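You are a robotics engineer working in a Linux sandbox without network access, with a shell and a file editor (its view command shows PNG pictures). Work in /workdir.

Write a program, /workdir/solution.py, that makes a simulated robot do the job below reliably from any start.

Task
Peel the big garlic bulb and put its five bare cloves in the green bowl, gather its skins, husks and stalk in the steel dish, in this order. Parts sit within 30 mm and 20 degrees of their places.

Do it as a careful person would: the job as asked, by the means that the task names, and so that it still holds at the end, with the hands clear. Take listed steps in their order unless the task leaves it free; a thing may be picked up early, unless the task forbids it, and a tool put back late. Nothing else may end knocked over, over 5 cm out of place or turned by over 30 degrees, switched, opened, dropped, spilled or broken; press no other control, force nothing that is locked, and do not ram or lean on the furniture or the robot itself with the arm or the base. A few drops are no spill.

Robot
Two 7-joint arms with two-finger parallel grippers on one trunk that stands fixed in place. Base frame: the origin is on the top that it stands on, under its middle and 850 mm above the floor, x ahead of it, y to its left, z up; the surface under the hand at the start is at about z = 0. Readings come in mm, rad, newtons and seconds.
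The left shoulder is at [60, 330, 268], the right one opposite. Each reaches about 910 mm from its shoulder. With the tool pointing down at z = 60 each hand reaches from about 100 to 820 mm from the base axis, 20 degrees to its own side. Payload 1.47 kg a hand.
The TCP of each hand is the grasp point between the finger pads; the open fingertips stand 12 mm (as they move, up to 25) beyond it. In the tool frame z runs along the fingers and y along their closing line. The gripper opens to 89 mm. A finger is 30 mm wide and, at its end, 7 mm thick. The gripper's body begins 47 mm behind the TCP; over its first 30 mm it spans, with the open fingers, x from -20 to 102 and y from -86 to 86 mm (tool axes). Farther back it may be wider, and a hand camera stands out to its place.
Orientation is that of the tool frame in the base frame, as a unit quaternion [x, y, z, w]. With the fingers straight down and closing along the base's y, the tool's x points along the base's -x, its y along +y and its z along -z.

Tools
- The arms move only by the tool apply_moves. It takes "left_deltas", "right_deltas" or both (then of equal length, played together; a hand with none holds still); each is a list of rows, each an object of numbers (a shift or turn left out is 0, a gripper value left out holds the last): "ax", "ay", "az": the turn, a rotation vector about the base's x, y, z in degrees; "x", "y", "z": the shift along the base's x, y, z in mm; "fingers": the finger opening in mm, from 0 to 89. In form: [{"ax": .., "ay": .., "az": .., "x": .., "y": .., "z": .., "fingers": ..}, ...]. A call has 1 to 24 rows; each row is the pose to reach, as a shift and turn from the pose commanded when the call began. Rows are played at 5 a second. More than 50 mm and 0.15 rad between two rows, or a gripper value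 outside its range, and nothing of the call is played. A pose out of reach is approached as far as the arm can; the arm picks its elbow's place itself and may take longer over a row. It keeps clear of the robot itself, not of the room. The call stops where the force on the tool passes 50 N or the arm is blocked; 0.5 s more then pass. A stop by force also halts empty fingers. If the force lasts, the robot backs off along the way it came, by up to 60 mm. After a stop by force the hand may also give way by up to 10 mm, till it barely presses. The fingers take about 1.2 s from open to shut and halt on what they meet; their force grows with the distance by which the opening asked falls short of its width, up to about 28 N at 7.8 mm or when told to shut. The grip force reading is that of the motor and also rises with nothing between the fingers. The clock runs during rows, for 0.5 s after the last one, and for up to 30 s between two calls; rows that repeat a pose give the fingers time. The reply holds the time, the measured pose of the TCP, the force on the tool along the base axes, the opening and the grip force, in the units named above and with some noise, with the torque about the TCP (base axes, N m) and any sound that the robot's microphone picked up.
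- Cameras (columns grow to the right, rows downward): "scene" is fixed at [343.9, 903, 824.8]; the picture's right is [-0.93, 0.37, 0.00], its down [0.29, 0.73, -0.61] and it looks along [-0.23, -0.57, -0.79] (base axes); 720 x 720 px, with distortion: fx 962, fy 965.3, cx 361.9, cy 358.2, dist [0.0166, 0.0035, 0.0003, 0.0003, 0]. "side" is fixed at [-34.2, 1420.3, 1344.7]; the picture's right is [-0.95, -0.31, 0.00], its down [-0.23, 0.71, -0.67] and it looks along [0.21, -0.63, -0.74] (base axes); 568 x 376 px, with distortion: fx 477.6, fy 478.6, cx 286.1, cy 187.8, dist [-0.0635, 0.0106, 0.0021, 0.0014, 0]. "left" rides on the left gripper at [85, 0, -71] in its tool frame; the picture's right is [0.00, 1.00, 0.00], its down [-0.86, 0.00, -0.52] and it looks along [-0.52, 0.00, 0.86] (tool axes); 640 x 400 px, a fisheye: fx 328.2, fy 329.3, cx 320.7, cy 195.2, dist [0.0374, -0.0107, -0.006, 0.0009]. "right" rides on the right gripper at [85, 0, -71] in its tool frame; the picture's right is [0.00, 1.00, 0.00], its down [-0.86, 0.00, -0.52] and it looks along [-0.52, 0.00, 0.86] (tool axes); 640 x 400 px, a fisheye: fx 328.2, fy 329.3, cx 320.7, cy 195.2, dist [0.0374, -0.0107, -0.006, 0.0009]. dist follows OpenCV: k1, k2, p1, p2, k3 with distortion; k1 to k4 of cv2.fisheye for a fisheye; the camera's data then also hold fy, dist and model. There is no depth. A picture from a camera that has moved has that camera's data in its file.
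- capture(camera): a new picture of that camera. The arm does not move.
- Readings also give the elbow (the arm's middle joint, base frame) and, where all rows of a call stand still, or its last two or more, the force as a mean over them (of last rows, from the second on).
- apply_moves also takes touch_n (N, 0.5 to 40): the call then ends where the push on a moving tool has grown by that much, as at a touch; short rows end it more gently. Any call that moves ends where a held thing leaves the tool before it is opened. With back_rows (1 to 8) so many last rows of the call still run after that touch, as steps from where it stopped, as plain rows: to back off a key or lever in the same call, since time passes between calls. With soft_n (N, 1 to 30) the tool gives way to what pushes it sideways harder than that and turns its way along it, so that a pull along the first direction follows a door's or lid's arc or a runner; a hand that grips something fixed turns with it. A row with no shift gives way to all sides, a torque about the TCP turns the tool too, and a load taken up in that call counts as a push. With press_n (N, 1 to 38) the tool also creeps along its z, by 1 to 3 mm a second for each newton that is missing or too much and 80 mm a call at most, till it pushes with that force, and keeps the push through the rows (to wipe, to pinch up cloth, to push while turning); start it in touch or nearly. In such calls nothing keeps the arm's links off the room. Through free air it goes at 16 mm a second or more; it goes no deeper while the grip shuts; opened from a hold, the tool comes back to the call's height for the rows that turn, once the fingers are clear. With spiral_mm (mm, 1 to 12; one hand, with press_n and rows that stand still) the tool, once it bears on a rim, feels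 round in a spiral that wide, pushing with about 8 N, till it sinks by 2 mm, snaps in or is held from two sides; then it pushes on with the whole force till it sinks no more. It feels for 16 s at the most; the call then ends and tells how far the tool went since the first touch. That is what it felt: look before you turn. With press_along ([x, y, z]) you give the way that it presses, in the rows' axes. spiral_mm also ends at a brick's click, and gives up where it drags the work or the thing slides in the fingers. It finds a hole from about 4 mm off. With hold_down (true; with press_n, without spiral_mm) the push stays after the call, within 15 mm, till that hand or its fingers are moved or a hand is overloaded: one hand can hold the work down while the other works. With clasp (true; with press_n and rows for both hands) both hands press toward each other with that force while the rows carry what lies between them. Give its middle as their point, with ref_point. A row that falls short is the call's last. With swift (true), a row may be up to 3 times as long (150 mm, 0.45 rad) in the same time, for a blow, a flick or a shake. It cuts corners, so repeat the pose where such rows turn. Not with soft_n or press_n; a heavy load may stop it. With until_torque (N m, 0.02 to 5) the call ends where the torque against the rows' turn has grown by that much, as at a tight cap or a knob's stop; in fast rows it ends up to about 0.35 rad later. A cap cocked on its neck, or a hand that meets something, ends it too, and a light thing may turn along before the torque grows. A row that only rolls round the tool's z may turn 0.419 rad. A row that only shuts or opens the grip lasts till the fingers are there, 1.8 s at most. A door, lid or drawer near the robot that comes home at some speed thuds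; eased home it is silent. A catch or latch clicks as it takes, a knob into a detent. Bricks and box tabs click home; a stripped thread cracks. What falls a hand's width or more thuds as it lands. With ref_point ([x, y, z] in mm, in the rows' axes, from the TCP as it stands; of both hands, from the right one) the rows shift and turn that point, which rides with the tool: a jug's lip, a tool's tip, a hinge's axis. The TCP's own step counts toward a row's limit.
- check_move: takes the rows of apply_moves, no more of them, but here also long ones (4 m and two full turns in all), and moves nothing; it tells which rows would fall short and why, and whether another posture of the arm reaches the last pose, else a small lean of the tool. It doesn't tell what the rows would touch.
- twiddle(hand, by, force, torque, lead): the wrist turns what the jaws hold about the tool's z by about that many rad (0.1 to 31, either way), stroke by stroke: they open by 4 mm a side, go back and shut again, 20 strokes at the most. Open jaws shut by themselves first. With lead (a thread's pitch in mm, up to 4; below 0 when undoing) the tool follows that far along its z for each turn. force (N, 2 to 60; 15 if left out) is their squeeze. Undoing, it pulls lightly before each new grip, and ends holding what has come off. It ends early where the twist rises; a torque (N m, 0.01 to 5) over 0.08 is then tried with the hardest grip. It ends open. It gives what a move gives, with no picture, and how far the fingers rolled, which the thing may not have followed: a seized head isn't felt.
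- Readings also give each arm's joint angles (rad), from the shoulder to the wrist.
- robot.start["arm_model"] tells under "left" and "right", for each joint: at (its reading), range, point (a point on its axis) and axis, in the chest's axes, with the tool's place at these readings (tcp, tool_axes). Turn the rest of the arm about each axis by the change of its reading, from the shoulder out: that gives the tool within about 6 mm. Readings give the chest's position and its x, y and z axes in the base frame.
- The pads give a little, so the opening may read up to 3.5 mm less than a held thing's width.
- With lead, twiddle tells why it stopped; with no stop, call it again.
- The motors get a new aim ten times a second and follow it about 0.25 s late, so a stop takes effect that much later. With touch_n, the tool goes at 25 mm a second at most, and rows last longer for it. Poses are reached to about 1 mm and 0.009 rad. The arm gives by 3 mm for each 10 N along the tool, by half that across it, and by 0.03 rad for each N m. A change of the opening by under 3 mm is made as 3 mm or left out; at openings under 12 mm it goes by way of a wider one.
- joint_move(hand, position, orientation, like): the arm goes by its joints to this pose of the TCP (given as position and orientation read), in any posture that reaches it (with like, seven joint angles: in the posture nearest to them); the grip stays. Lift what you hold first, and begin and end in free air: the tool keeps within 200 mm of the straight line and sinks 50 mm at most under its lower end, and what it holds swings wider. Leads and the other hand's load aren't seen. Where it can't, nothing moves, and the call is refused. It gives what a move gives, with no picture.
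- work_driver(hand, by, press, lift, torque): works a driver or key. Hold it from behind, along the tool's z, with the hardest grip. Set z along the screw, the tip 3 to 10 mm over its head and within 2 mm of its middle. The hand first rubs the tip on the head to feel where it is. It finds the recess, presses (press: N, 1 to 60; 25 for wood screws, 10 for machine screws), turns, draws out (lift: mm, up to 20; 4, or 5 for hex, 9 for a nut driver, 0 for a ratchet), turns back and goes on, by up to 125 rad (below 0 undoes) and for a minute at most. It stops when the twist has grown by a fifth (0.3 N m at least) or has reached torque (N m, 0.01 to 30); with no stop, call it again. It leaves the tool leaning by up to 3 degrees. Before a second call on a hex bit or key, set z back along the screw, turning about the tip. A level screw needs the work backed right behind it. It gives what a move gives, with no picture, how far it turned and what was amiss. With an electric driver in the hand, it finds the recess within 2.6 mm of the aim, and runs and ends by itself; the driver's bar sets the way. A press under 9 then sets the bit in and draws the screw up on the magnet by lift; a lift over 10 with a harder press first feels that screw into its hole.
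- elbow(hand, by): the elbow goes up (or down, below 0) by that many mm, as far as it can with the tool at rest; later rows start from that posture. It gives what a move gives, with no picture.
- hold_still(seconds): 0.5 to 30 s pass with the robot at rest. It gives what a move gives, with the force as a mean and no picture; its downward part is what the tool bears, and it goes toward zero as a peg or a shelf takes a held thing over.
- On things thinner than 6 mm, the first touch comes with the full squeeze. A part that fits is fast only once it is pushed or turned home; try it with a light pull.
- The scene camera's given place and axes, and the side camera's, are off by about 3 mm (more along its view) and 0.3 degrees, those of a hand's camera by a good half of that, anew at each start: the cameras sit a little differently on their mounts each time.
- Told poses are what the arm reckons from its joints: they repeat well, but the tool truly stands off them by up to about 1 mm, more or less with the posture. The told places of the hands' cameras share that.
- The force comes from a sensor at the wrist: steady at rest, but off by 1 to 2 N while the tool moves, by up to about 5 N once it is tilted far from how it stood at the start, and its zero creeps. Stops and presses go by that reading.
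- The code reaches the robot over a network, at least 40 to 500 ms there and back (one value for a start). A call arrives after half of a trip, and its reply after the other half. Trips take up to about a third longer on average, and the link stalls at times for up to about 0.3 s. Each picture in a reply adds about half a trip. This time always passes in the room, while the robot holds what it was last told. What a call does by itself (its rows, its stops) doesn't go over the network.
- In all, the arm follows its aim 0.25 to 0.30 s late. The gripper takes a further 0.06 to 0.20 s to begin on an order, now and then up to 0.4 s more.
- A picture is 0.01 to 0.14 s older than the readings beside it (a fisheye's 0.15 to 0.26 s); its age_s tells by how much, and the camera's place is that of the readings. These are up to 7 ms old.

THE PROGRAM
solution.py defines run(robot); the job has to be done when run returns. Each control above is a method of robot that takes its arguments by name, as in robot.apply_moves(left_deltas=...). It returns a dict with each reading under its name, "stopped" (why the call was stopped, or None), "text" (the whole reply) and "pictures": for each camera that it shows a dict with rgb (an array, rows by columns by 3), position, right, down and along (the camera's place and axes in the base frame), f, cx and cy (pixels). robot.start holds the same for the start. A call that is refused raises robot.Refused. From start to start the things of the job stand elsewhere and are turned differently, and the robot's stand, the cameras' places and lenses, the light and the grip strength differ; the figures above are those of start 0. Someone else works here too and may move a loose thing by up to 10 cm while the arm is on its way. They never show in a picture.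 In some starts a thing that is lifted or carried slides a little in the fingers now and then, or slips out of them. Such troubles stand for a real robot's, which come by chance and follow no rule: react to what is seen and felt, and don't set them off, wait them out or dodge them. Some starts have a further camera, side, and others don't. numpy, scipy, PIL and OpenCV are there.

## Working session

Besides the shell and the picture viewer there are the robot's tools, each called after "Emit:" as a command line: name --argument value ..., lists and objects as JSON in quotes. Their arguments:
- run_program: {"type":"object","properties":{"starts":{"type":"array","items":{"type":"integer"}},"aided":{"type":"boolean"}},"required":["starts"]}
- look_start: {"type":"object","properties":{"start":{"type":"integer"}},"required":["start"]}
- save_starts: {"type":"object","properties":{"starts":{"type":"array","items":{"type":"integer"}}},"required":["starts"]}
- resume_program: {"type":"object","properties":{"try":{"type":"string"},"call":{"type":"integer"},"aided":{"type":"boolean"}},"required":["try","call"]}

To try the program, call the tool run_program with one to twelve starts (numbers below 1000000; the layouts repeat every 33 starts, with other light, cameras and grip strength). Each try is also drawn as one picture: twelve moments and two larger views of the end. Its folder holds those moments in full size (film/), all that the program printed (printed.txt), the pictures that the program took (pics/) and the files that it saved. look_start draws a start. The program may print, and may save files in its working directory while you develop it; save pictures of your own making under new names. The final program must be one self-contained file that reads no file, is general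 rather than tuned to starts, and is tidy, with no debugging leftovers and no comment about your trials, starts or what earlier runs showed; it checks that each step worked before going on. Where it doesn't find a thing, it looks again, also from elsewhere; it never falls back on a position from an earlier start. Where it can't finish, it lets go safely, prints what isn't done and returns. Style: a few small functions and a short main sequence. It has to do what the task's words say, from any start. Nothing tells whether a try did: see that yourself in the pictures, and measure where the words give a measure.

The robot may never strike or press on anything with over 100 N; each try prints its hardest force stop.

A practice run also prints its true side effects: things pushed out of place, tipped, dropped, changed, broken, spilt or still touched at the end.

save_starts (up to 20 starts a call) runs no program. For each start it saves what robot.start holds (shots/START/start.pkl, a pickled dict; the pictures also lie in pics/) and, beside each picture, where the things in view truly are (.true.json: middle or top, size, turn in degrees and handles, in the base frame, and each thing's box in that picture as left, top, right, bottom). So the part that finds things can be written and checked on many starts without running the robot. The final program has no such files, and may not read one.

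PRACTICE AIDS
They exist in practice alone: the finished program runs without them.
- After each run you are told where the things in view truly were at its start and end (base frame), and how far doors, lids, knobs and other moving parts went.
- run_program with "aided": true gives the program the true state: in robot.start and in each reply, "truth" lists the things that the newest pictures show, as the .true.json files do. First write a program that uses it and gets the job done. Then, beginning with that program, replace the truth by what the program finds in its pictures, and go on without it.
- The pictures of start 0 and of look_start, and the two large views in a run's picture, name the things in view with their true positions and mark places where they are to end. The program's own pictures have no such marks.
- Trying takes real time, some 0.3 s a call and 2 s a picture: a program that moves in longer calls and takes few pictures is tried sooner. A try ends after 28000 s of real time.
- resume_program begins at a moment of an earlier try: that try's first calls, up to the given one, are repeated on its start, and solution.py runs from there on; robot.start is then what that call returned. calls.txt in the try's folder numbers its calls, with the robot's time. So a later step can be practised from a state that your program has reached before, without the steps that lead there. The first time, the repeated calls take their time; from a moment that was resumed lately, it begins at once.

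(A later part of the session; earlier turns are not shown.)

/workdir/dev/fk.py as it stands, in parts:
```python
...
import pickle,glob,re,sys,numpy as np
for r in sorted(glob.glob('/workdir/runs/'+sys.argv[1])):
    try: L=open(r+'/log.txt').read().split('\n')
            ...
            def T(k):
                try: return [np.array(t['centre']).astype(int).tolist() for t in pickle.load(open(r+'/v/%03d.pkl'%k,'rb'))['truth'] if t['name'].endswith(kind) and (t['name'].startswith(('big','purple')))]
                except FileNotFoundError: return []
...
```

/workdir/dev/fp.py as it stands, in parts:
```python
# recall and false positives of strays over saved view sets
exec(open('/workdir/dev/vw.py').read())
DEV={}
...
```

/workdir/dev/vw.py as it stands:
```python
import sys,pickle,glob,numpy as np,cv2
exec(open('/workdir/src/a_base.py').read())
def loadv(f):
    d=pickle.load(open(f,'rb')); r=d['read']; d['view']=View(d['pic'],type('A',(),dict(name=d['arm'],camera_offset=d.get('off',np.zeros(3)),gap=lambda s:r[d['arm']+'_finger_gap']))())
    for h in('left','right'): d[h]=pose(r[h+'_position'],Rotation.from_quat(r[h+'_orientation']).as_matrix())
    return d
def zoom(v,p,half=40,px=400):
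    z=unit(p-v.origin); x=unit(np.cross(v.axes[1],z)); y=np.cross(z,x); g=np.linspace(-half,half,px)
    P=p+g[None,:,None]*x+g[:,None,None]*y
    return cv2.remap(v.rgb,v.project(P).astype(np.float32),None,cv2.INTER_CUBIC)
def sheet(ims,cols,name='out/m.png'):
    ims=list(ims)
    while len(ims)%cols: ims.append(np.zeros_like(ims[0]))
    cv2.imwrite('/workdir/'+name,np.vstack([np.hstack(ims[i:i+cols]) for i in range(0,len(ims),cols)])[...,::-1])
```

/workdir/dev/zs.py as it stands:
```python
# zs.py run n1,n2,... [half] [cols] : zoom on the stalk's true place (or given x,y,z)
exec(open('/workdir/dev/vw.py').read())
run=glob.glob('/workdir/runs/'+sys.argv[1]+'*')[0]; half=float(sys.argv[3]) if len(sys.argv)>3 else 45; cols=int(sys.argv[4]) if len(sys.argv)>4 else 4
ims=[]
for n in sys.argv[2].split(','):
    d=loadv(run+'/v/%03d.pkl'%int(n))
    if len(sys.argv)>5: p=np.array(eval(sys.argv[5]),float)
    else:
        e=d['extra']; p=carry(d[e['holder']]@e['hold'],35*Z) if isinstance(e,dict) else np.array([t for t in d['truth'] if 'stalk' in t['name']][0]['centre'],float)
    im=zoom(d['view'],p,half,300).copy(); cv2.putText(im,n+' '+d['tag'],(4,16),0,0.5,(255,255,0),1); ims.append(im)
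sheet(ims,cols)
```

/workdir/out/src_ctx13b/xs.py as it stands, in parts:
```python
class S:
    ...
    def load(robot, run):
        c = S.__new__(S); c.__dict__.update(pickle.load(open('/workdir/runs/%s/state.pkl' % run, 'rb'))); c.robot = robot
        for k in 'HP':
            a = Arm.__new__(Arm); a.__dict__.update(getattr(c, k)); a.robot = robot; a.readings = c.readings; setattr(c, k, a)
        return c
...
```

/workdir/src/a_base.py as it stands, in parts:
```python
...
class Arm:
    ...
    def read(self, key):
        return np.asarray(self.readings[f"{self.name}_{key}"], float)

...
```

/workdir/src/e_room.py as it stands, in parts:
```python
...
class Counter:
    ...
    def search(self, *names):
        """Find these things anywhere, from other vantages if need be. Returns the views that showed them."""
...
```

```bash
cd /workdir; cat > dev/tl.py <<'EOF'
# tl.py run a b : tags, clock and true places of garlic parts in the views a..b
exec(open('/workdir/dev/vw.py').read())
run=glob.glob('/workdir/runs/'+sys.argv[1]+'*')[0]
for n in range(int(sys.argv[2]),int(sys.argv[3])+1):
    d=pickle.load(open(run+'/v/%03d.pkl'%n,'rb'))
    print(n,d['arm'][0],d['tag'],d['read']['clock'],' '.join('%s%s'%(t['name'].split()[-1][0:2],np.round(t['centre']).astype(int).tolist()) for t in d['truth'] if 'garlic' in t['name'] and 'board' not in t['name'] and abs(t['centre'][1])<300).replace(', ',','))
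EOF
python3 dev/tl.py 121_start6648 22 58; grep -n "fit\|^husk" runs/121_start6648/log.txt | sed -n 8,40p | cut -c1-110
```

```text
22 l bears-skin-180 221.5 cl[364,0,112] cl[335,10,118] hu[357,-19,114] hu[366,-6,123] hu[356,8,130] hu[334,5,128] hu[335,-18,115] st[349,-13,134]
23 l aim-husk-162 225.0 cl[364,4,114] cl[333,5,115] hu[362,-17,116] hu[365,-1,125] hu[351,9,131] hu[331,0,125] hu[340,-21,113] st[350,-13,134]
24 r aim-husk-162 225.0 cl[364,4,114] cl[333,5,115] hu[362,-17,116] hu[365,-1,125] hu[351,9,131] hu[331,0,125] hu[340,-21,113] st[350,-13,134]
25 r inside 244.1 cl[351,-13,105] cl[364,-3,111] cl[357,14,120] cl[334,10,117] hu[334,-14,117] hu[352,-19,114] hu[352,47,153] hu[358,10,131] hu[333,5,128] st[348,-12,135]
26 l aim-husk-90 263.7 cl[364,7,116] cl[349,14,120] cl[335,6,115] cl[338,-11,105] cl[362,-11,105] hu[365,1,126] hu[349,9,131] hu[337,-18,114] hu[363,-17,115] st[350,-12,134]
27 r aim-husk-90 263.7 cl[364,7,116] cl[349,14,120] cl[335,6,115] cl[338,-11,105] cl[362,-11,105] hu[365,1,126] hu[349,9,131] hu[337,-18,114] hu[363,-17,115] st[350,-12,134]
28 l clamp 291.9 cl[349,13,180] cl[335,5,175] cl[338,-12,165] cl[362,-11,165] hu[365,1,186] hu[349,8,190] hu[337,-19,175] hu[363,-18,175] st[350,-13,195]
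29 l aim-husk-90 300.3 cl[364,6,116] cl[349,13,120] cl[335,5,116] cl[338,-12,105] cl[362,-11,106] hu[365,1,126] hu[349,8,131] hu[337,-19,115] hu[363,-18,115] st[350,-13,135]
30 r aim-husk-90 300.3 cl[364,6,116] cl[349,13,120] cl[335,5,116] cl[338,-12,105] hu[365,1,126] hu[349,8,131] hu[337,-19,115] hu[363,-18,115] st[350,-13,135]
31 l clamp 330.5 cl[349,14,180] cl[335,6,175] cl[338,-12,165] hu[365,1,186] hu[349,9,190] hu[337,-18,174] hu[363,-18,175] st[350,-12,194]
32 l aim-husk-90 339.2 cl[364,7,116] cl[349,14,120] cl[335,6,115] cl[339,-12,105] hu[366,1,126] hu[349,9,131] hu[338,-18,115] hu[363,-18,115] st[350,-12,134]
33 r aim-husk-90 339.2 cl[364,7,116] cl[349,14,120] cl[335,6,115] cl[339,-12,105] cl[362,-11,105] hu[366,1,126] hu[349,9,131] hu[338,-19,115] hu[363,-18,115] st[350,-12,134]
34 l clamp 368.9 cl[349,13,180] cl[335,5,175] cl[339,-12,165] cl[362,-11,165] hu[366,1,186] hu[349,8,190] hu[338,-19,175] hu[363,-18,175] st[350,-13,195]
35 l aim-husk-90 377.6 cl[364,7,116] cl[349,14,120] cl[335,6,115] cl[338,-12,105] cl[362,-11,105] hu[365,1,126] hu[349,9,131] hu[337,-18,115] hu[363,-18,115] st[350,-12,134]
36 r aim-husk-90 377.6 cl[364,7,116] cl[349,14,120] cl[335,6,115] cl[338,-12,105] cl[362,-11,105] hu[365,1,126] hu[349,9,131] hu[337,-18,114] hu[363,-18,115] st[350,-12,134]
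37 r inside 399.0 cl[351,15,120] cl[336,8,116] cl[337,-7,108] cl[356,-13,104] cl[367,5,114] hu[351,10,131] hu[348,47,152] hu[356,-20,113] hu[369,-1,124] st[350,-12,135]
38 l aim-husk-18 429.3 cl[347,13,123] cl[335,3,117] cl[339,-11,109] cl[360,-13,107] cl[366,6,119] hu[347,9,134] hu[304,53,6] hu[360,-20,117] hu[367,1,129] st[350,-13,137]
39 r aim-husk-18 429.3 cl[347,13,123] cl[335,3,117] cl[339,-11,109] cl[360,-13,107] cl[366,6,119] hu[347,9,134] hu[304,53,6] hu[360,-20,117] hu[367,1,129] st[350,-13,137]
40 l clamp 456.5 cl[347,13,182] cl[335,3,176] cl[339,-11,168] cl[360,-13,167] cl[366,6,178] hu[347,9,192] hu[304,53,6] hu[360,-20,176] hu[367,1,188] st[350,-13,197]
41 l aim-husk-18 466.4 cl[347,13,122] cl[335,2,116] cl[340,-12,108] cl[361,-13,107] cl[366,7,118] hu[347,9,132] hu[304,53,6] hu[362,-20,117] hu[367,2,129] st[350,-13,137]
42 r aim-husk-18 466.4 cl[347,13,122] cl[335,2,116] cl[340,-12,108] cl[361,-13,107] cl[366,7,119] hu[347,9,132] hu[304,53,6] hu[362,-20,117] hu[367,2,129] st[350,-13,137]
43 r inside 484.9 cl[345,51,142] cl[336,68,8] cl[337,-9,110] cl[356,-15,106] cl[368,2,116] hu[346,47,154] hu[312,64,9] hu[357,-22,115] hu[370,-3,126] st[350,-13,137]
44 l clamp 511.3 cl[342,10,181] cl[336,68,8] cl[340,-13,169] cl[360,-14,168] cl[365,6,179] hu[342,6,192] hu[312,64,9] hu[361,-21,177] hu[367,1,189] st[350,-14,197]
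45 l aim-husk-18 519.7 cl[270,23,9] cl[336,68,8] cl[340,-12,108] cl[360,-14,108] cl[365,7,119] hu[263,32,5] hu[312,64,9] hu[361,-20,117] hu[367,2,129] st[350,-13,137]
46 r aim-husk-18 519.7 cl[270,23,9] cl[336,68,8] cl[340,-12,108] cl[360,-14,107] cl[365,7,119] hu[263,32,5] hu[312,64,9] hu[361,-20,117] hu[367,2,129] st[350,-13,137]
47 l aim-husk-306 530.4 cl[270,23,9] cl[336,68,8] cl[359,-12,108] cl[366,5,118] cl[346,15,123] hu[263,32,5] hu[312,64,9] hu[368,0,128] hu[345,10,134] st[349,-13,137]
48 r aim-husk-306 530.4 cl[270,23,9] cl[336,68,8] cl[359,-12,108] cl[366,5,118] cl[346,15,123] hu[263,32,5] hu[312,64,9] hu[368,0,128] hu[345,10,134] st[349,-13,137]
49 l clamp 558.8 cl[270,23,9] cl[336,68,8] cl[359,-12,169] cl[366,4,178] cl[345,14,183] hu[263,32,5] hu[312,64,9] hu[368,-1,189] hu[345,10,194] st[349,-14,197]
50 l aim-husk-306 567.6 cl[270,23,9] cl[336,68,8] cl[360,-12,108] cl[367,5,118] cl[346,14,123] hu[263,32,5] hu[312,64,9] hu[368,-1,128] hu[345,10,134] st[349,-14,137]
51 r aim-husk-306 567.6 cl[270,23,9] cl[336,68,8] cl[360,-12,108] cl[367,5,118] cl[346,14,123] hu[263,32,5] hu[312,64,9] hu[368,-1,128] hu[345,10,134] st[349,-14,137]
52 r inside 585.9 cl[270,23,9] cl[336,68,8] cl[366,-4,113] cl[359,13,122] cl[336,9,120] hu[263,32,5] hu[312,64,9] hu[402,-31,3] hu[344,50,155] st[350,-14,137]
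53 l aim-husk-234 613.3 cl[270,23,9] cl[336,68,8] cl[365,4,116] cl[349,16,122] cl[331,2,113] hu[263,32,5] hu[312,64,9] hu[402,-31,3] hu[400,225,13] st[349,-13,135]
54 r aim-husk-234 613.3 cl[270,23,9] cl[336,68,8] cl[365,4,116] cl[349,16,122] cl[331,2,113] hu[263,32,5] hu[312,64,9] hu[402,-31,3] hu[400,225,13] st[349,-13,135]
55 l sight 625.1 cl[270,23,9] cl[336,68,8] cl[344,-13,106] cl[364,-9,108] cl[362,12,119] hu[263,32,5] hu[312,64,9] hu[402,-31,3] hu[400,225,13] st[349,-12,136]
56 r sight 625.1 cl[270,23,9] cl[336,68,8] cl[344,-13,106] cl[364,-9,108] cl[362,12,119] hu[263,32,5] hu[312,64,9] hu[402,-31,3] hu[400,225,13] st[349,-12,136]
57 l bears-husk-162 630.4 cl[270,23,9] cl[336,68,8] cl[349,14,121] cl[332,5,115] cl[342,-14,104] hu[263,32,5] hu[312,64,9] hu[402,-31,3] hu[400,225,13] st[349,-13,135]
58 l bears-husk-90 633.7 cl[270,23,9] cl[336,68,8] cl[334,4,116] cl[340,-13,106] cl[363,-10,107] hu[263,32,5] hu[312,64,9] hu[402,-31,3] hu[400,225,13] st[350,-13,136]
20:   fit [1.4, 0.1, -0.6, -0.4, 0.4, -0.4] 0.24
21:husk 90  | g8.8<pop> v0.1 0.1 0.1 1.1 f0.0 B o CLAMP g29.6 [0.3 0.2 0.2] <snap> o AGAIN  up s0 h4 c4
22:   fit [-0.1, 0.4, -0.3, -0.2, -0.1, -0.3] 0.23
23:husk 90  | g8.8<pop> v0.6 -0.2 -0.3 0.5 0.8 f0.0 B o CLAMP g29.6 [0.5 0.1 0.6] <snap> o AGAIN  up s0 h4 c3
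24:   fit [-0.0, -0.1, 0.1, -0.3, -0.1, 0.5] 0.23
25:husk 90  | g8.8<pop> v-0.0 -0.0 0.1 0.2 1.0 f0.0 B o CLAMP g29.6 [ 0.3  0.2 -0.3] <snap> o AGAIN  up s0 h4 
26:   fit [-0.3, 0.3, -0.3, -0.2, -0.2, -0.2] 0.25
27:husk 90  | g8.8<pop> v0.4 0.2 0.2 0.2 0.4 0.3 0.3 0.3 0.2 cream 0.00 purple 0.75 True  up s0 h4 c5
30:   fit [0.8, -1.3, 0.1, 0.5, 0.2, -3.0] 0.23
31:husk 18  | g8.8<thud> v-0.8 0.1 1.2 f0.3 B o CLAMP g30.0 [0.8 0.1 1.8]  o<pop> AGAIN  up s0 h3 c5
32:   fit [0.5, -0.0, 0.4, 0.0, 0.8, -1.0] 0.25
33:husk 18  | g8.8 v-0.1 -0.1 -0.0 0.0 0.0 -0.1 -0.0 -0.0 -0.0 cream 0.50 purple 0.33 [ 0. -0.  0.]<pop, pop, 
34:   fit [-0.1, -0.4, 0.4, 0.5, 0.6, -1.3] 0.19
35:husk 18  | g0.0 v0.1 False  up s0 h2 c3
36:   fit [-0.9, 0.2, 0.8, 0.4, 0.3, 0.5] 0.22
37:husk 306  | g8.8 v0.2 0.1 0.2 1.3 f-0.2 B o CLAMP g31.2 [-0.1 -0.3 -0.3]  o AGAIN  up s0 h2 c3
38:   fit [-0.1, -0.1, 0.2, 0.1, -0.4, -0.1] 0.22
39:husk 306  | g8.4<pop, pop, thud> v0.1 0.4 0.4 0.4 0.4 0.3 0.6 0.4 0.3 cream 0.00 purple 0.23 True  up s0 h1
41:   fit [-1.4, -0.7, -1.0, 1.0, -2.0, 1.5] 0.23
42:husk 234  | g0.0 v-0.1 False  up s0 h0 c3
43:   fit [-0.1, -0.4, -0.8, -0.8, -0.5, -1.6] 0.32
46:   fit [-0.8, -0.3, -2.4, 0.9, -0.9, -1.7] 0.32
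52:   fit [0.4, -0.2, 0.2, -0.7, -0.7, -1.3] 0.44
```

```bash
cd /workdir; cat dev/zo.py; python3 dev/zo.py 121_start6648 35,36,38,39,41,42,47,48
```

```text
# overlay of model outlines
exec(open('/workdir/dev/vw.py').read())
DEV={}
for n in 'b_bulb c_fit d_find'.split(): exec(open(f'/workdir/src/{n}.py').read())
run=glob.glob('/workdir/runs/'+sys.argv[1]+'*')[0]; half=42; px=400; ims=[]
for n in sys.argv[2].split(','):
    d=loadv(run+'/v/%03d.pkl'%int(n)); e=d['extra']; v=d['view']
    F=pose(e['mismatch']*(d['arm']!=e['holder']))@d[e['holder']]@e['hold']; p=carry(F,38*Z)
    im=zoom(v,p,half,px).copy(); im=np.uint8(255*(im/255.)**0.7)
    left=e['left']
    if len(sys.argv)>3: left=dict(left,husk=eval(sys.argv[3]))
    P=carry(F,bulb_points(left)); k,_=outline(v,P)
    z=unit(p-v.origin); x=unit(np.cross(v.axes[1],z)); y=np.cross(z,x); Q=P[k]-v.origin; Q=Q/(Q@z)[:,None]*np.linalg.norm(p-v.origin)
    for a,b in zip(Q@x,Q@y): cv2.circle(im,(int((a/half+1)*px/2),int((b/half+1)*px/2)),1,(0,255,0),-1)
    cv2.putText(im,n+' '+d['tag'],(4,16),0,0.5,(255,255,0),1); ims.append(im)
sheet(ims,3)
```

View /workdir/out/m.png

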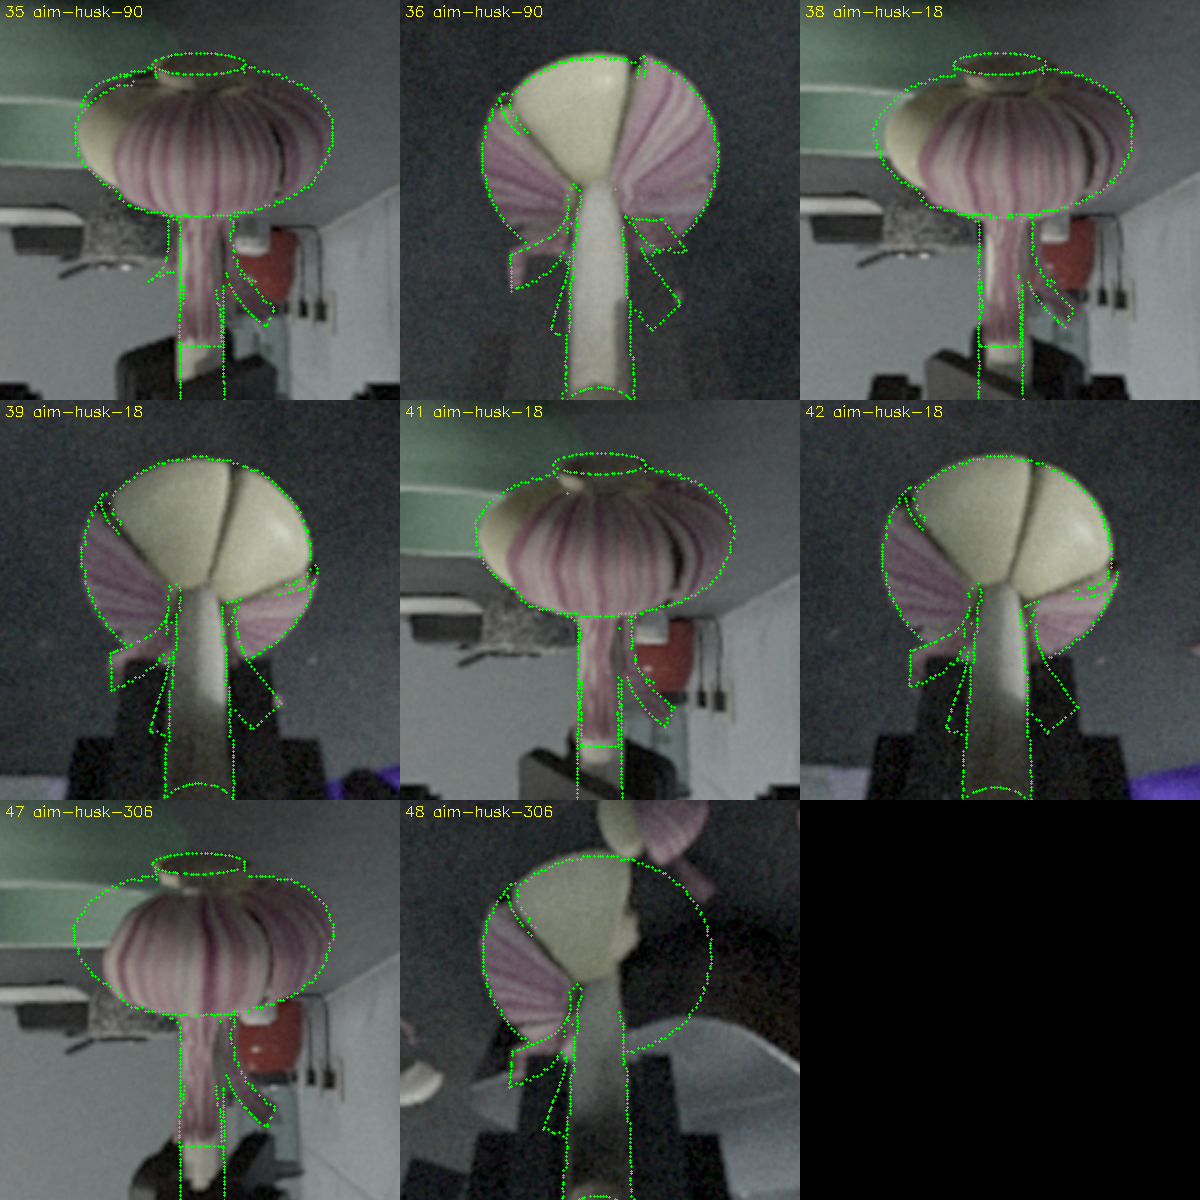

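```bash
cd /workdir; ls runs | awk -F_ '{print $1}' | sort -n | uniq | tail -32 | tr '\n' ' '; echo; for r in $(seq 96 121); do for d in runs/${r}_* runs/0${r}_*; do [ -f $d/log.txt ] && grep -H "^husk" $d/log.txt; done; done > out/husks.txt; wc -l out/husks.txt; grep -c CLAMP out/husks.txt; grep -c "True" out/husks.txt; grep -A1 "o<pop\|cream 0.[1-9]\|thud\|False" out/husks.txt | sed -e 's/  */ /g' -e 's/log.txt//' -e 's/runs.//' | cut -c1-230
```

```text
090 091 092 093 094 095 096 097 098 099 100 101 102 103 104 105 106 107 108 109 110 111 112 113 114 115 116 117 118 119 120 121 
370 out/husks.txt
113
232
096_start1007/:husk 162 | g8.9<thud> v-0.1 0.9 B o CLAMP g30.7 [-0.6 0. -2.3] o AGAIN up s0 h5 c3
096_start1007/:husk 162 | g8.9<pop> v0.5 0.1 -0.1 -0.1 -0.1 -0.1 -0.1 0.0 -0.2 cream 0.00 purple 0.89 True up s0 h5 c5
--
096_start994/:husk 90 | g8.8<pop> v0.0 0.1 -0.0 -0.1 -0.0 -0.1 0.7 1.4 B o<pop, thud> CLAMP g30.8 [-0.8 0.3 -3.1] <snap> o AGAIN up s0 h3 c4
096_start994/:husk 90 | g8.8<pop> v0.1 -0.1 -0.1 0.0 -0.1 0.1 -0.0 -0.1 -0.1 cream 0.00 purple 0.95 True up s0 h3 c4
096_start994/:husk 18 | g0.0 v0.0 False up s0 h2 c4
096_start994/:husk 306 | g8.8<pop> v0.0 0.1 -0.0 0.2 0.2 0.2 0.2 0.2 0.2 cream 0.00 purple 0.69 True up s0 h2 c5
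--
096_start995/:husk 18 | g8.7 v-0.4 0.0 1.1 B o CLAMP g31.2 [-0.6 -0.6 -3.6] o<pop> AGAIN up s0 h3 c5
096_start995/:husk 18 | g8.7 v0.1 0.1 1.3 B o CLAMP g30.3 [-0.7 -0.7 -3.2] <snap> o AGAIN up s0 h3 c5
096_start995/:husk 18 | g8.7 v-0.3 1.0 B o CLAMP g31.2 [-1. -0.9 -3.5] o<pop> AGAIN up s0 h3 c5
096_start995/:husk 18 | g8.7 v0.0 0.3 0.4 1.3 B o CLAMP g30.0 [-0.6 -0.5 -3.3] <snap> o AGAIN up s0 h3 c5
--
101_start1982/:husk 18 | g8.7 v-0.1 0.1 0.2 1.8 B o CLAMP g31.5 [-0.5 -0. -1.1] o<pop> AGAIN up s0 h3 c4
101_start1982/:husk 18 | g8.7 v0.5 -0.2 -0.1 0.6 1.4 B o CLAMP g30.4 [-0.6 0.4 -3.1] <snap> o<pop> AGAIN up s0 h3 c4
101_start1982/:husk 18 | g8.7 v0.0 -0.1 0.0 0.1 0.2 0.1 0.1 0.0 0.1 cream 0.00 purple 0.71 True up s0 h3 c4
--
101_start1997/:husk 18 | g9.0<pop> v-0.1 -0.1 0.2 1.9 B o CLAMP g30.8 [-1. -0.3 -2.7] <snap> o<pop> AGAIN up s0 h3 c5
101_start1997/:husk 18 | g9.0 v0.1 -0.0 0.2 1.4 B o CLAMP g30.8 [-0.3 -1. -3.6] <snap> o AGAIN up s0 h3 c5
--
101_start2003/:husk 162 | g8.7<thud><pop> v-0.4 -0.2 0.0 -0.2 -0.1 0.0 -0.0 0.0 -0.0 cream 0.00 purple 0.63 True up s0 h5 c4
101_start2003/:husk 90 | g8.7<pop> v-0.1 -0.2 -0.1 -0.1 0.0 0.0 0.0 0.0 -0.0 cream 0.00 purple 0.82 True up s0 h4 c5
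--
101_start2005/:husk 18 | g8.8 v-0.6 0.1 1.4 B o CLAMP g30.4 [ 0.1 -0.1 0.9] o<pop> AGAIN up s0 h3 c5
101_start2005/:husk 18 | g8.8 v-0.0 0.2 0.1 0.2 0.1 0.2 0.2 0.2 0.2 cream 0.00 purple 0.79 True up s0 h3 c4
101_start2005/:husk 306 | g8.8 v-0.3 0.1 1.1 B o CLAMP g30.4 [-0.2 0. -0.5] <pop, thud> o AGAIN up s0 h1 c5
101_start2005/:husk 306 | g8.8<pop> v0.3 -0.2 -0.2 0.0 -0.0 -0.0 0.0 0.0 0.0 cream 0.00 purple 0.76 True up s0 h1 c5
101_start2005/:husk 234 | g0.0 v-0.3 False up s0 h0 c5
101_start2010/:husk 162 | g8.7<pop> v-0.1 0.0 0.0 0.0 0.0 0.0 0.0 0.0 -0.1 cream 0.00 purple 0.76 True up s0 h5 c4
--
103_start1999/:husk 90 | g8.8 v-0.7 -0.2 0.6 0.7 f0.7 B o CLAMP g30.8 [-0.6 0.5 -3. ] <snap> o<pop> AGAIN up s0 h4 c3
103_start1999/:husk 90 | g8.4 v-0.2 0.1 0.2 0.0 0.0 0.1 0.2 0.2 0.1 cream 0.20 purple 0.02 [ 0.4 -0.3 -0.2] [ 1. -0.7 0.4] [ 0.5 -0.4 0.9] [ 0.7 -0.3 -0.4] B o<thud> CLAMP g0.0 [0.3 0.3 0.1] <pop, pop, pop, thud><thud> o AGAIN up 
103_start1999/:husk 90 | g0.0 v0.0 False up s0 h1 c4
103_start1999/:husk 18 | g0.0 v0.0 False up s0 h1 c4
103_start1999/:husk 306 | g0.0<pop><pop> v-0.3 False up s0 h1 c3
103_start1999/:husk 234 | g0.0 v0.0 False up s0 h1 c4
106_start3300/:husk 162 | g8.9<pop> v-0.5 -0.3 -0.1 -0.1 -0.1 -0.1 0.0 0.1 -0.1 cream 0.00 purple 0.85 True up s0 h5 c4
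--
110_start3300/:husk 18 | g8.9<pop> v0.0 0.0 -0.0 0.5 0.8<snap> f-0.0 B o<pop> CLAMP g30.0 [-0.5 -1.2 -4.4] <snap> o<pop> AGAIN up s0 h3 c5
110_start3300/:husk 18 | g8.9 v-0.1 0.1 0.0 0.0 0.1 0.1 0.2 -0.1 0.1 cream 0.00 purple 0.57 True up s0 h3 c5
--
110_start3326/:husk 18 | g8.5 v-0.5 -0.2 -0.1 1.0 f1.1 B o CLAMP g30.3 [-0.4 -0.6 -3.2] <snap> o<pop> AGAIN up s0 h3 c5
110_start3326/:husk 18 | g0.0 v0.0 False up s0 h3 c5
110_start3326/:husk 306 | g8.9<pop> v-0.0 0.1 0.3 0.2 0.1 0.2 0.1 0.1 0.1 cream 0.00 purple 0.60 True up s0 h3 c5
--
110_start3326/:husk 18 | g0.0 v-0.0 False up s0 h1 c5
110_start3326/:husk 18 | g0.0 v0.0 False up s0 h1 c5
110_start3326/:husk 18 | g0.0 v-0.3 False up s0 h1 c5
110_start6601/:husk 162 | g8.7<pop> v-0.1 -0.0 -0.1 -0.0 -0.0 -0.1 0.2 0.1 -0.0 cream 0.00 purple 0.39 True up s0 h5 c4
--
111_start3326/:husk 18 | g0.0<pop> v0.1 False <thud> up s0 h3 c5
111_start3326/:husk 306 | g8.9<pop> v-0.1 -0.1 -0.1 0.0 -0.1 0.0 0.0 0.1 -0.0 cream 0.00 purple 0.65 True up s0 h2 c5
--
111_start6603/:husk 18 | g8.9<pop> v0.0 0.4 0.3 0.2 1.7 f-0.1 B o CLAMP g30.7 [-1.1 -0.1 -3.1] <snap> o<pop> AGAIN up s0 h3 c4
111_start6603/:husk 18 | g8.9 v0.1 -0.1 -0.1 -0.2 0.0 0.0 0.3 0.0 0.3 cream 0.00 purple 0.77 True up s0 h3 c5
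--
111_start6603/:husk 306 | g8.4<pop, thud><pop> v0.1 -0.1 -0.0 -0.2 -0.1 -0.2 -0.2 0.1 -0.1 cream 0.00 purple 0.84 True up s0 h1 c5
111_start6603/:husk 234 | g0.0 v0.1 False up s0 h0 c5
111_start6606/:husk 162 | g8.7<pop> v-0.2 -0.0 0.0 0.1 -0.0 0.2 0.2 0.1 0.1 cream 0.00 purple 0.43 True up s0 h5 c4
--
111_start6606/:husk 18 | g8.7<pop> v0.1 -0.1 -0.3 -0.2 -0.1 -0.0 -0.1 -0.1 0.0 cream 0.53 purple 0.38 [ 0.2 -0. -0.1]<pop> [1.2 0.5 0.2] [0.6 0.2 5.7] [ 0.4 -0.3 2.6] B o CLAMP g30.4 [ 0.5 -0.1 -1.9] <snap, snap> o<pop> AGAIN up s
111_start6606/:husk 18 | g8.7 v0.0 -0.0 0.0 0.1 0.2 0.1 0.1 0.1 0.1 cream 0.00 purple 0.97 True up s0 h3 c5
--
111_start6607/:husk 18 | g0.0<pop> v-0.2 False <thud> up s0 h3 c5
111_start6607/:husk 306 | g8.9<pop> v-0.4 -0.2 0.2 0.2 -0.0 -0.2 -0.4 -0.3 -0.4 cream 0.00 purple 0.68 True up s0 h2 c5
--
111_start6609/:husk 162 | g8.8<pop> v-0.2 -0.1 0.1 -0.0 -0.1 0.1 -0.0 0.0 0.0 cream 0.14 purple 0.09 [ 0.2 -0.1 0.1]<pop> [1.2 0. 0. ] [0.7 0.1 5.2] [ 0.3 -0.1 2.3] B o CLAMP g29.6 [ 0.3 -0. -2.5] <snap, snap> o AGAIN up s0 h5 c4
111_start6609/:husk 162 | g8.8<pop> v0.3 -0.1 -0.1 -0.1 0.0 -0.0 -0.1 0.1 -0.0 cream 0.00 purple 0.40 True up s0 h5 c3
--
112_start6611/:husk 162 | g8.8 v0.0 0.0 0.1 1.1 f0.4 B o CLAMP g30.7 [-1.3 -0.6 -2.9] o<pop> AGAIN up s0 h5 c4
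112_start6611/:husk 162 | g8.8 v0.1 0.1 0.0 0.2 0.1 0.1 0.1 0.0 0.0 cream 0.00 purple 0.65 True up s0 h5 c4
--
116_start6609/:husk 306 | g0.0<pop> v-0.0 False up s0 h2 c5
116_start6609/:husk 234 | g8.8<thud><pop> v0.1 -0.0 -0.1 0.1 0.1 0.0 0.0 0.1 0.1 cream 0.00 purple 0.49 True up s0 h1 c5
116_start6612/:husk 162 | g8.9<pop> v-0.3 -0.1 -0.0 -0.0 0.1 -0.0 0.0 0.2 0.0 cream 0.00 purple 0.64 True up s0 h5 c3
--
120_start6620/:husk 162 | g0.0<pop> v0.1 False up s0 h5 c3
120_start6620/:husk 90 | g8.7<pop> v0.3 -0.5 0.0 -0.0 0.0 0.1 -0.0 -0.0 -0.1 cream 0.00 purple 0.87 True up s0 h5 c4
120_start6620/:husk 18 | g8.7<thud><pop> v-0.1 -0.1 -0.0 -0.0 -0.0 0.2 -0.0 0.2 0.0 cream 0.00 purple 0.96 True up s0 h4 c4
120_start6620/:husk 306 | g8.7<pop> v-0.2 -0.2 0.0 0.1 -0.1 0.1 0.1 0.1 -0.1 cream 0.00 purple 0.58 True up s0 h3 c4
--
120_start6621/:husk 306 | g8.5<pop> v0.6 -0.3 -0.0 0.0 -0.1 0.1 -0.4 -0.1 -0.3 False up s0 h2 c5
120_start6621/:husk 234 | g1.1<thud><pop> v-1.6 False up s0 h2 c4
120_start6624/:husk 162 | g8.8<pop> v-0.4 -0.1 -0.1 -0.1 -0.1 -0.1 -0.0 -0.1 -0.2 cream 0.00 purple 0.80 True up s0 h5 c4
--
120_start6629/:husk 18 | g8.7 v-0.5 0.3 1.4 f-0.2 B o CLAMP g31.3 [-1. -0.7 -2.7] o<pop> AGAIN up s0 h3 c5
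120_start6629/:husk 18 | g8.5 v0.1 0.1 0.1 1.2<pop, thud> f0.1 B o CLAMP g30.4 [-0.6 -0.2 -2.5] <snap> o<pop> AGAIN up s0 h3 c4
120_start6629/:husk 18 | g8.7 v0.0 -0.0 -0.1 0.2 0.1 0.1 0.1 0.1 0.1 cream 0.00 purple 0.98 True up s0 h3 c4
--
120_start6629/:husk 234 | g0.0 v-0.0 False up s0 h0 c4
121_start6631/:husk 162 | g8.7<pop> v-0.3 -0.1 -0.2 0.1 0.1 -0.0 0.2 0.1 0.1 cream 0.00 purple 0.68 True up s0 h5 c4
--
121_start6632/:husk 234 | g0.0<thud><pop><pop, thud> v0.1 False up s0 h1 c4
121_start6632/:husk 234 | g0.0 v-0.5 False up s0 h1 c4
121_start6632/:husk 234 | g0.0 v0.6 False up s0 h1 c4
121_start6632/:husk 234 | g1.3 v-0.9 0.4 1.0 f-0.1 B o CLAMP g28.3 [-0.2 0.7 -4.5] <thud> o AGAIN up s0 h0 c4
121_start6632/:husk 234 | g0.0 v0.0 False up s0 h0 c4
121_start6635/:husk 162 | g8.8<pop> v-0.3 -0.1 -0.1 0.1 0.1 0.0 0.0 0.0 0.2 cream 0.00 purple 0.70 True up s0 h5 c4
--
121_start6635/:husk 18 | g8.8<pop> v0.1 -0.1 1.1 f0.3 B o CLAMP g30.8 [-0.7 1. -3.5] <snap> o<pop> AGAIN up s0 h3 c5
121_start6635/:husk 18 | g8.8 v0.0 0.0 0.1 0.7 1.4 f-0.1 B o CLAMP g30.8 [-1. 0. -2.7] <snap> o AGAIN up s0 h3 c4
--
121_start6635/:husk 234 | g0.0 v0.0 False up s0 h0 c5
121_start6642/:husk 162 | g8.8<pop> v0.1 -0.2 -0.1 -0.1 -0.1 -0.3 -0.1 0.0 0.0 cream 0.00 purple 0.19 True up s0 h5 c4
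--
121_start6642/:husk 18 | g8.8 v-0.5 0.1 0.8 f0.0 B o CLAMP g30.8 [-0.7 -0.4 -2.9] o<pop> AGAIN up s0 h3 c4
121_start6642/:husk 18 | g8.8 v0.2 0.1 0.3 0.8 f0.2 B o CLAMP g29.6 [-0.4 -0.2 -3.2] <snap> o AGAIN up s0 h3 c4
121_start6642/:husk 18 | g8.8 v-0.7 0.0 0.9 f0.4 B o CLAMP g30.8 [-0.6 -0.5 -2.9] o<pop> AGAIN up s0 h3 c4
121_start6642/:husk 18 | g8.8 v0.0 0.3 0.3 0.3 0.3 0.3 0.2 0.3 0.3 cream 0.00 purple 0.79 True up s0 h3 c5
--
121_start6648/:husk 18 | g8.8<thud> v-0.8 0.1 1.2 f0.3 B o CLAMP g30.0 [0.8 0.1 1.8] o<pop> AGAIN up s0 h3 c5
121_start6648/:husk 18 | g8.8 v-0.1 -0.1 -0.0 0.0 0.0 -0.1 -0.0 -0.0 -0.0 cream 0.50 purple 0.33 [ 0. -0. 0.]<pop, pop, thud> [0.2 0.2 0. ] [0.1 0.6 4.8] [-0. -0.2 2.3] B o CLAMP g28.4 [ 0.3 0.8 -1.4] <snap> o<thud> AGAIN up s0 h3
121_start6648/:husk 18 | g0.0 v0.1 False up s0 h2 c3
121_start6648/:husk 306 | g8.8 v0.2 0.1 0.2 1.3 f-0.2 B o CLAMP g31.2 [-0.1 -0.3 -0.3] o AGAIN up s0 h2 c3
121_start6648/:husk 306 | g8.4<pop, pop, thud> v0.1 0.4 0.4 0.4 0.4 0.3 0.6 0.4 0.3 cream 0.00 purple 0.23 True up s0 h1 c3
121_start6648/:husk 234 | g0.0 v-0.1 False up s0 h0 c3
121_start6650/:husk 162 | g9.0<pop> v-0.3 -0.2 -0.3 -0.0 0.0 -0.0 -0.1 0.1 -0.1 cream 0.00 purple 0.60 True up s0 h5 c4
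```

```bash
cd /workdir; python3 dev/zs.py 121_start6648 91,92,93,94,97,98,123,124,145,146,151,152 60 4 "[305,50,8]"
```

```text
(no output)
```

View /workdir/out/m.png

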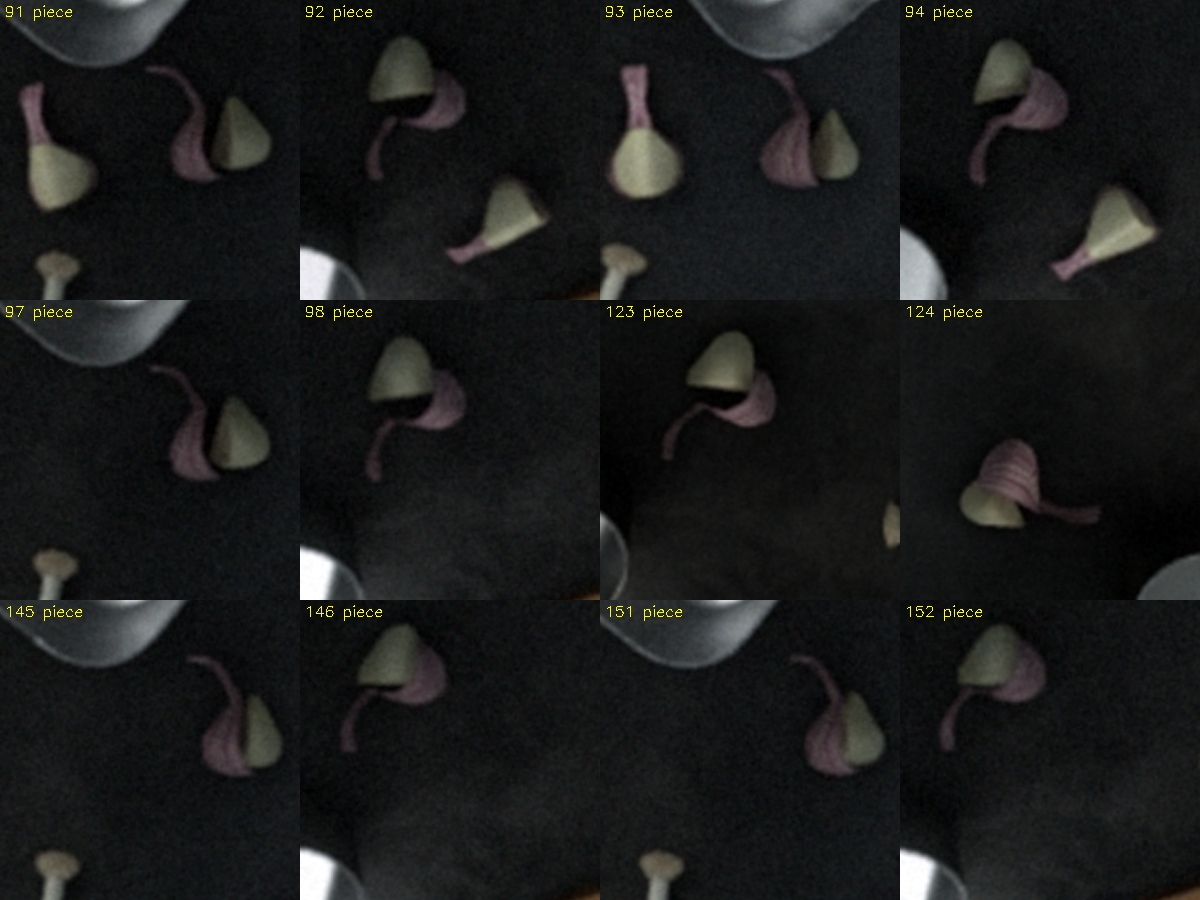

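```bash
cd /workdir; python3 dev/tl.py 121_start6648 93 96; python3 dev/tl.py 121_start6648 151 160;  python3 dev/tl.py 121_start6648 237 238; python3 dev/zs.py 121_start6648 153,154,235,236,237,238 80 3 "[274,-206,20]"; python3 - <<'EOF'
import re,collections
c=collections.defaultdict(collections.Counter)
for l in open('/workdir/out/husks.txt'):
    m=re.search(r'runs/(\d+)_.*husk (\d+) +\| g([\d.]+)(\S*) v(\S+)(.*)',l)
    if int(m[1])<106: continue
    a=m[2]; c[a]['n']+=1
    c[a]['nopop']+= 'pop' not in m[4] and float(m[3])>5
    c[a]['popstuck']+= 'pop' in m[4] and 'CLAMP' in l
    c[a]['opop']+='o<pop> AGAIN' in l
    c[a]['ok']+='True' in l
for a in c: print(a,dict(c[a]))
EOF
```

```text
93 r piece 1028.9 cl[270,23,9] cl[336,68,8] cl[276,-231,10] cl[278,-181,14] cl[276,-201,16] hu[263,32,5] hu[312,64,9] hu[400,-19,3] hu[400,225,13] st[293,-60,7]
94 r piece 1032.5 cl[270,23,9] cl[336,68,8] cl[276,-231,10] cl[278,-181,14] cl[276,-201,16] hu[263,32,5] hu[312,64,9] hu[400,-19,3] hu[400,225,13] st[293,-60,7]
95 r bowl 1048.7 cl[340,-163,184] cl[336,68,8] cl[276,-231,10] cl[278,-181,14] cl[276,-201,16] hu[337,-153,178] hu[312,64,9] hu[400,-19,3] hu[400,225,13] st[293,-60,7]
96 r bowl 1052.5 cl[345,-159,181] cl[336,68,8] cl[276,-231,10] cl[278,-181,14] cl[276,-201,16] hu[353,-165,174] hu[312,64,9] hu[400,-19,3] hu[400,225,13] st[293,-60,7]
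151 r piece 1545.8 cl[293,-197,16] cl[341,71,8] cl[276,-231,10] cl[278,-180,14] cl[272,-206,16] hu[294,-187,23] hu[325,73,9] hu[400,-19,3] hu[400,225,13] st[293,-60,7]
152 r piece 1549.5 cl[293,-197,16] cl[341,71,8] cl[276,-231,10] cl[278,-180,14] cl[272,-206,16] hu[294,-187,23] hu[325,73,9] hu[400,-19,3] hu[400,225,13] st[293,-60,7]
153 r bowl 1565.3 cl[293,-197,16] cl[346,-172,184] cl[276,-231,10] cl[278,-180,14] cl[272,-206,16] hu[294,-187,23] hu[335,-186,192] hu[400,-19,3] hu[400,225,13] st[293,-60,7]
154 r bowl 1569.0 cl[293,-197,16] cl[335,-159,186] cl[276,-231,10] cl[278,-180,14] cl[272,-206,16] hu[294,-187,23] hu[328,-141,185] hu[400,-19,3] hu[400,225,13] st[293,-60,7]
155 l stock 1584.9 cl[294,-196,16] cl[255,-212,15] cl[276,-231,10] cl[278,-180,14] cl[276,-206,15] hu[294,-187,23] hu[239,-214,21] hu[400,-19,3] hu[400,225,13] st[293,-60,7]
156 l stock 1587.2 cl[294,-196,16] cl[255,-212,15] cl[276,-231,10] cl[278,-180,14] cl[276,-206,15] hu[294,-187,23] hu[239,-214,21] hu[400,-19,3] hu[400,225,13] st[293,-60,7]
157 r stock 1591.6 cl[294,-196,16] cl[255,-212,15] cl[276,-231,10] cl[278,-180,14] cl[276,-206,15] hu[294,-187,23] hu[239,-214,21] hu[400,-19,3] hu[400,225,13] st[293,-60,7]
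158 r stock 1594.7 cl[294,-196,16] cl[255,-212,15] cl[276,-231,10] cl[278,-180,14] cl[276,-206,15] hu[294,-187,23] hu[239,-214,21] hu[400,-19,3] hu[400,225,13] st[293,-60,7]
159 l piece 1608.2 cl[294,-196,16] cl[255,-212,15] cl[276,-231,10] cl[278,-180,14] cl[276,-206,15] hu[294,-187,23] hu[239,-214,21] hu[400,-19,3] hu[400,225,13] st[293,-60,7]
160 l piece 1611.8 cl[294,-196,16] cl[255,-212,15] cl[276,-231,10] cl[278,-180,14] cl[276,-206,15] hu[294,-187,23] hu[239,-214,21] hu[400,-19,3] hu[400,225,13] st[293,-60,7]
237 r piece 2115.1 cl[294,-196,16] cl[255,-212,15] cl[276,-231,10] cl[278,-180,14] cl[276,-206,15] hu[294,-187,23] hu[239,-214,21] hu[258,192,12] hu[190,196,7] hu[206,205,17] sk[231,160,19] sk[238,231,19] st[293,234,11]
238 r piece 2122.3 cl[294,-196,16] cl[255,-212,15] cl[276,-231,10] cl[278,-180,14] cl[276,-206,15] hu[294,-187,23] hu[239,-214,21] hu[258,192,12] hu[190,196,7] hu[206,205,17] sk[231,160,19] sk[238,231,19] st[293,234,11]Traceback (most recent call last):
  File "<stdin>", line 5, in <module>
TypeError: 'NoneType' object is not subscriptable
```

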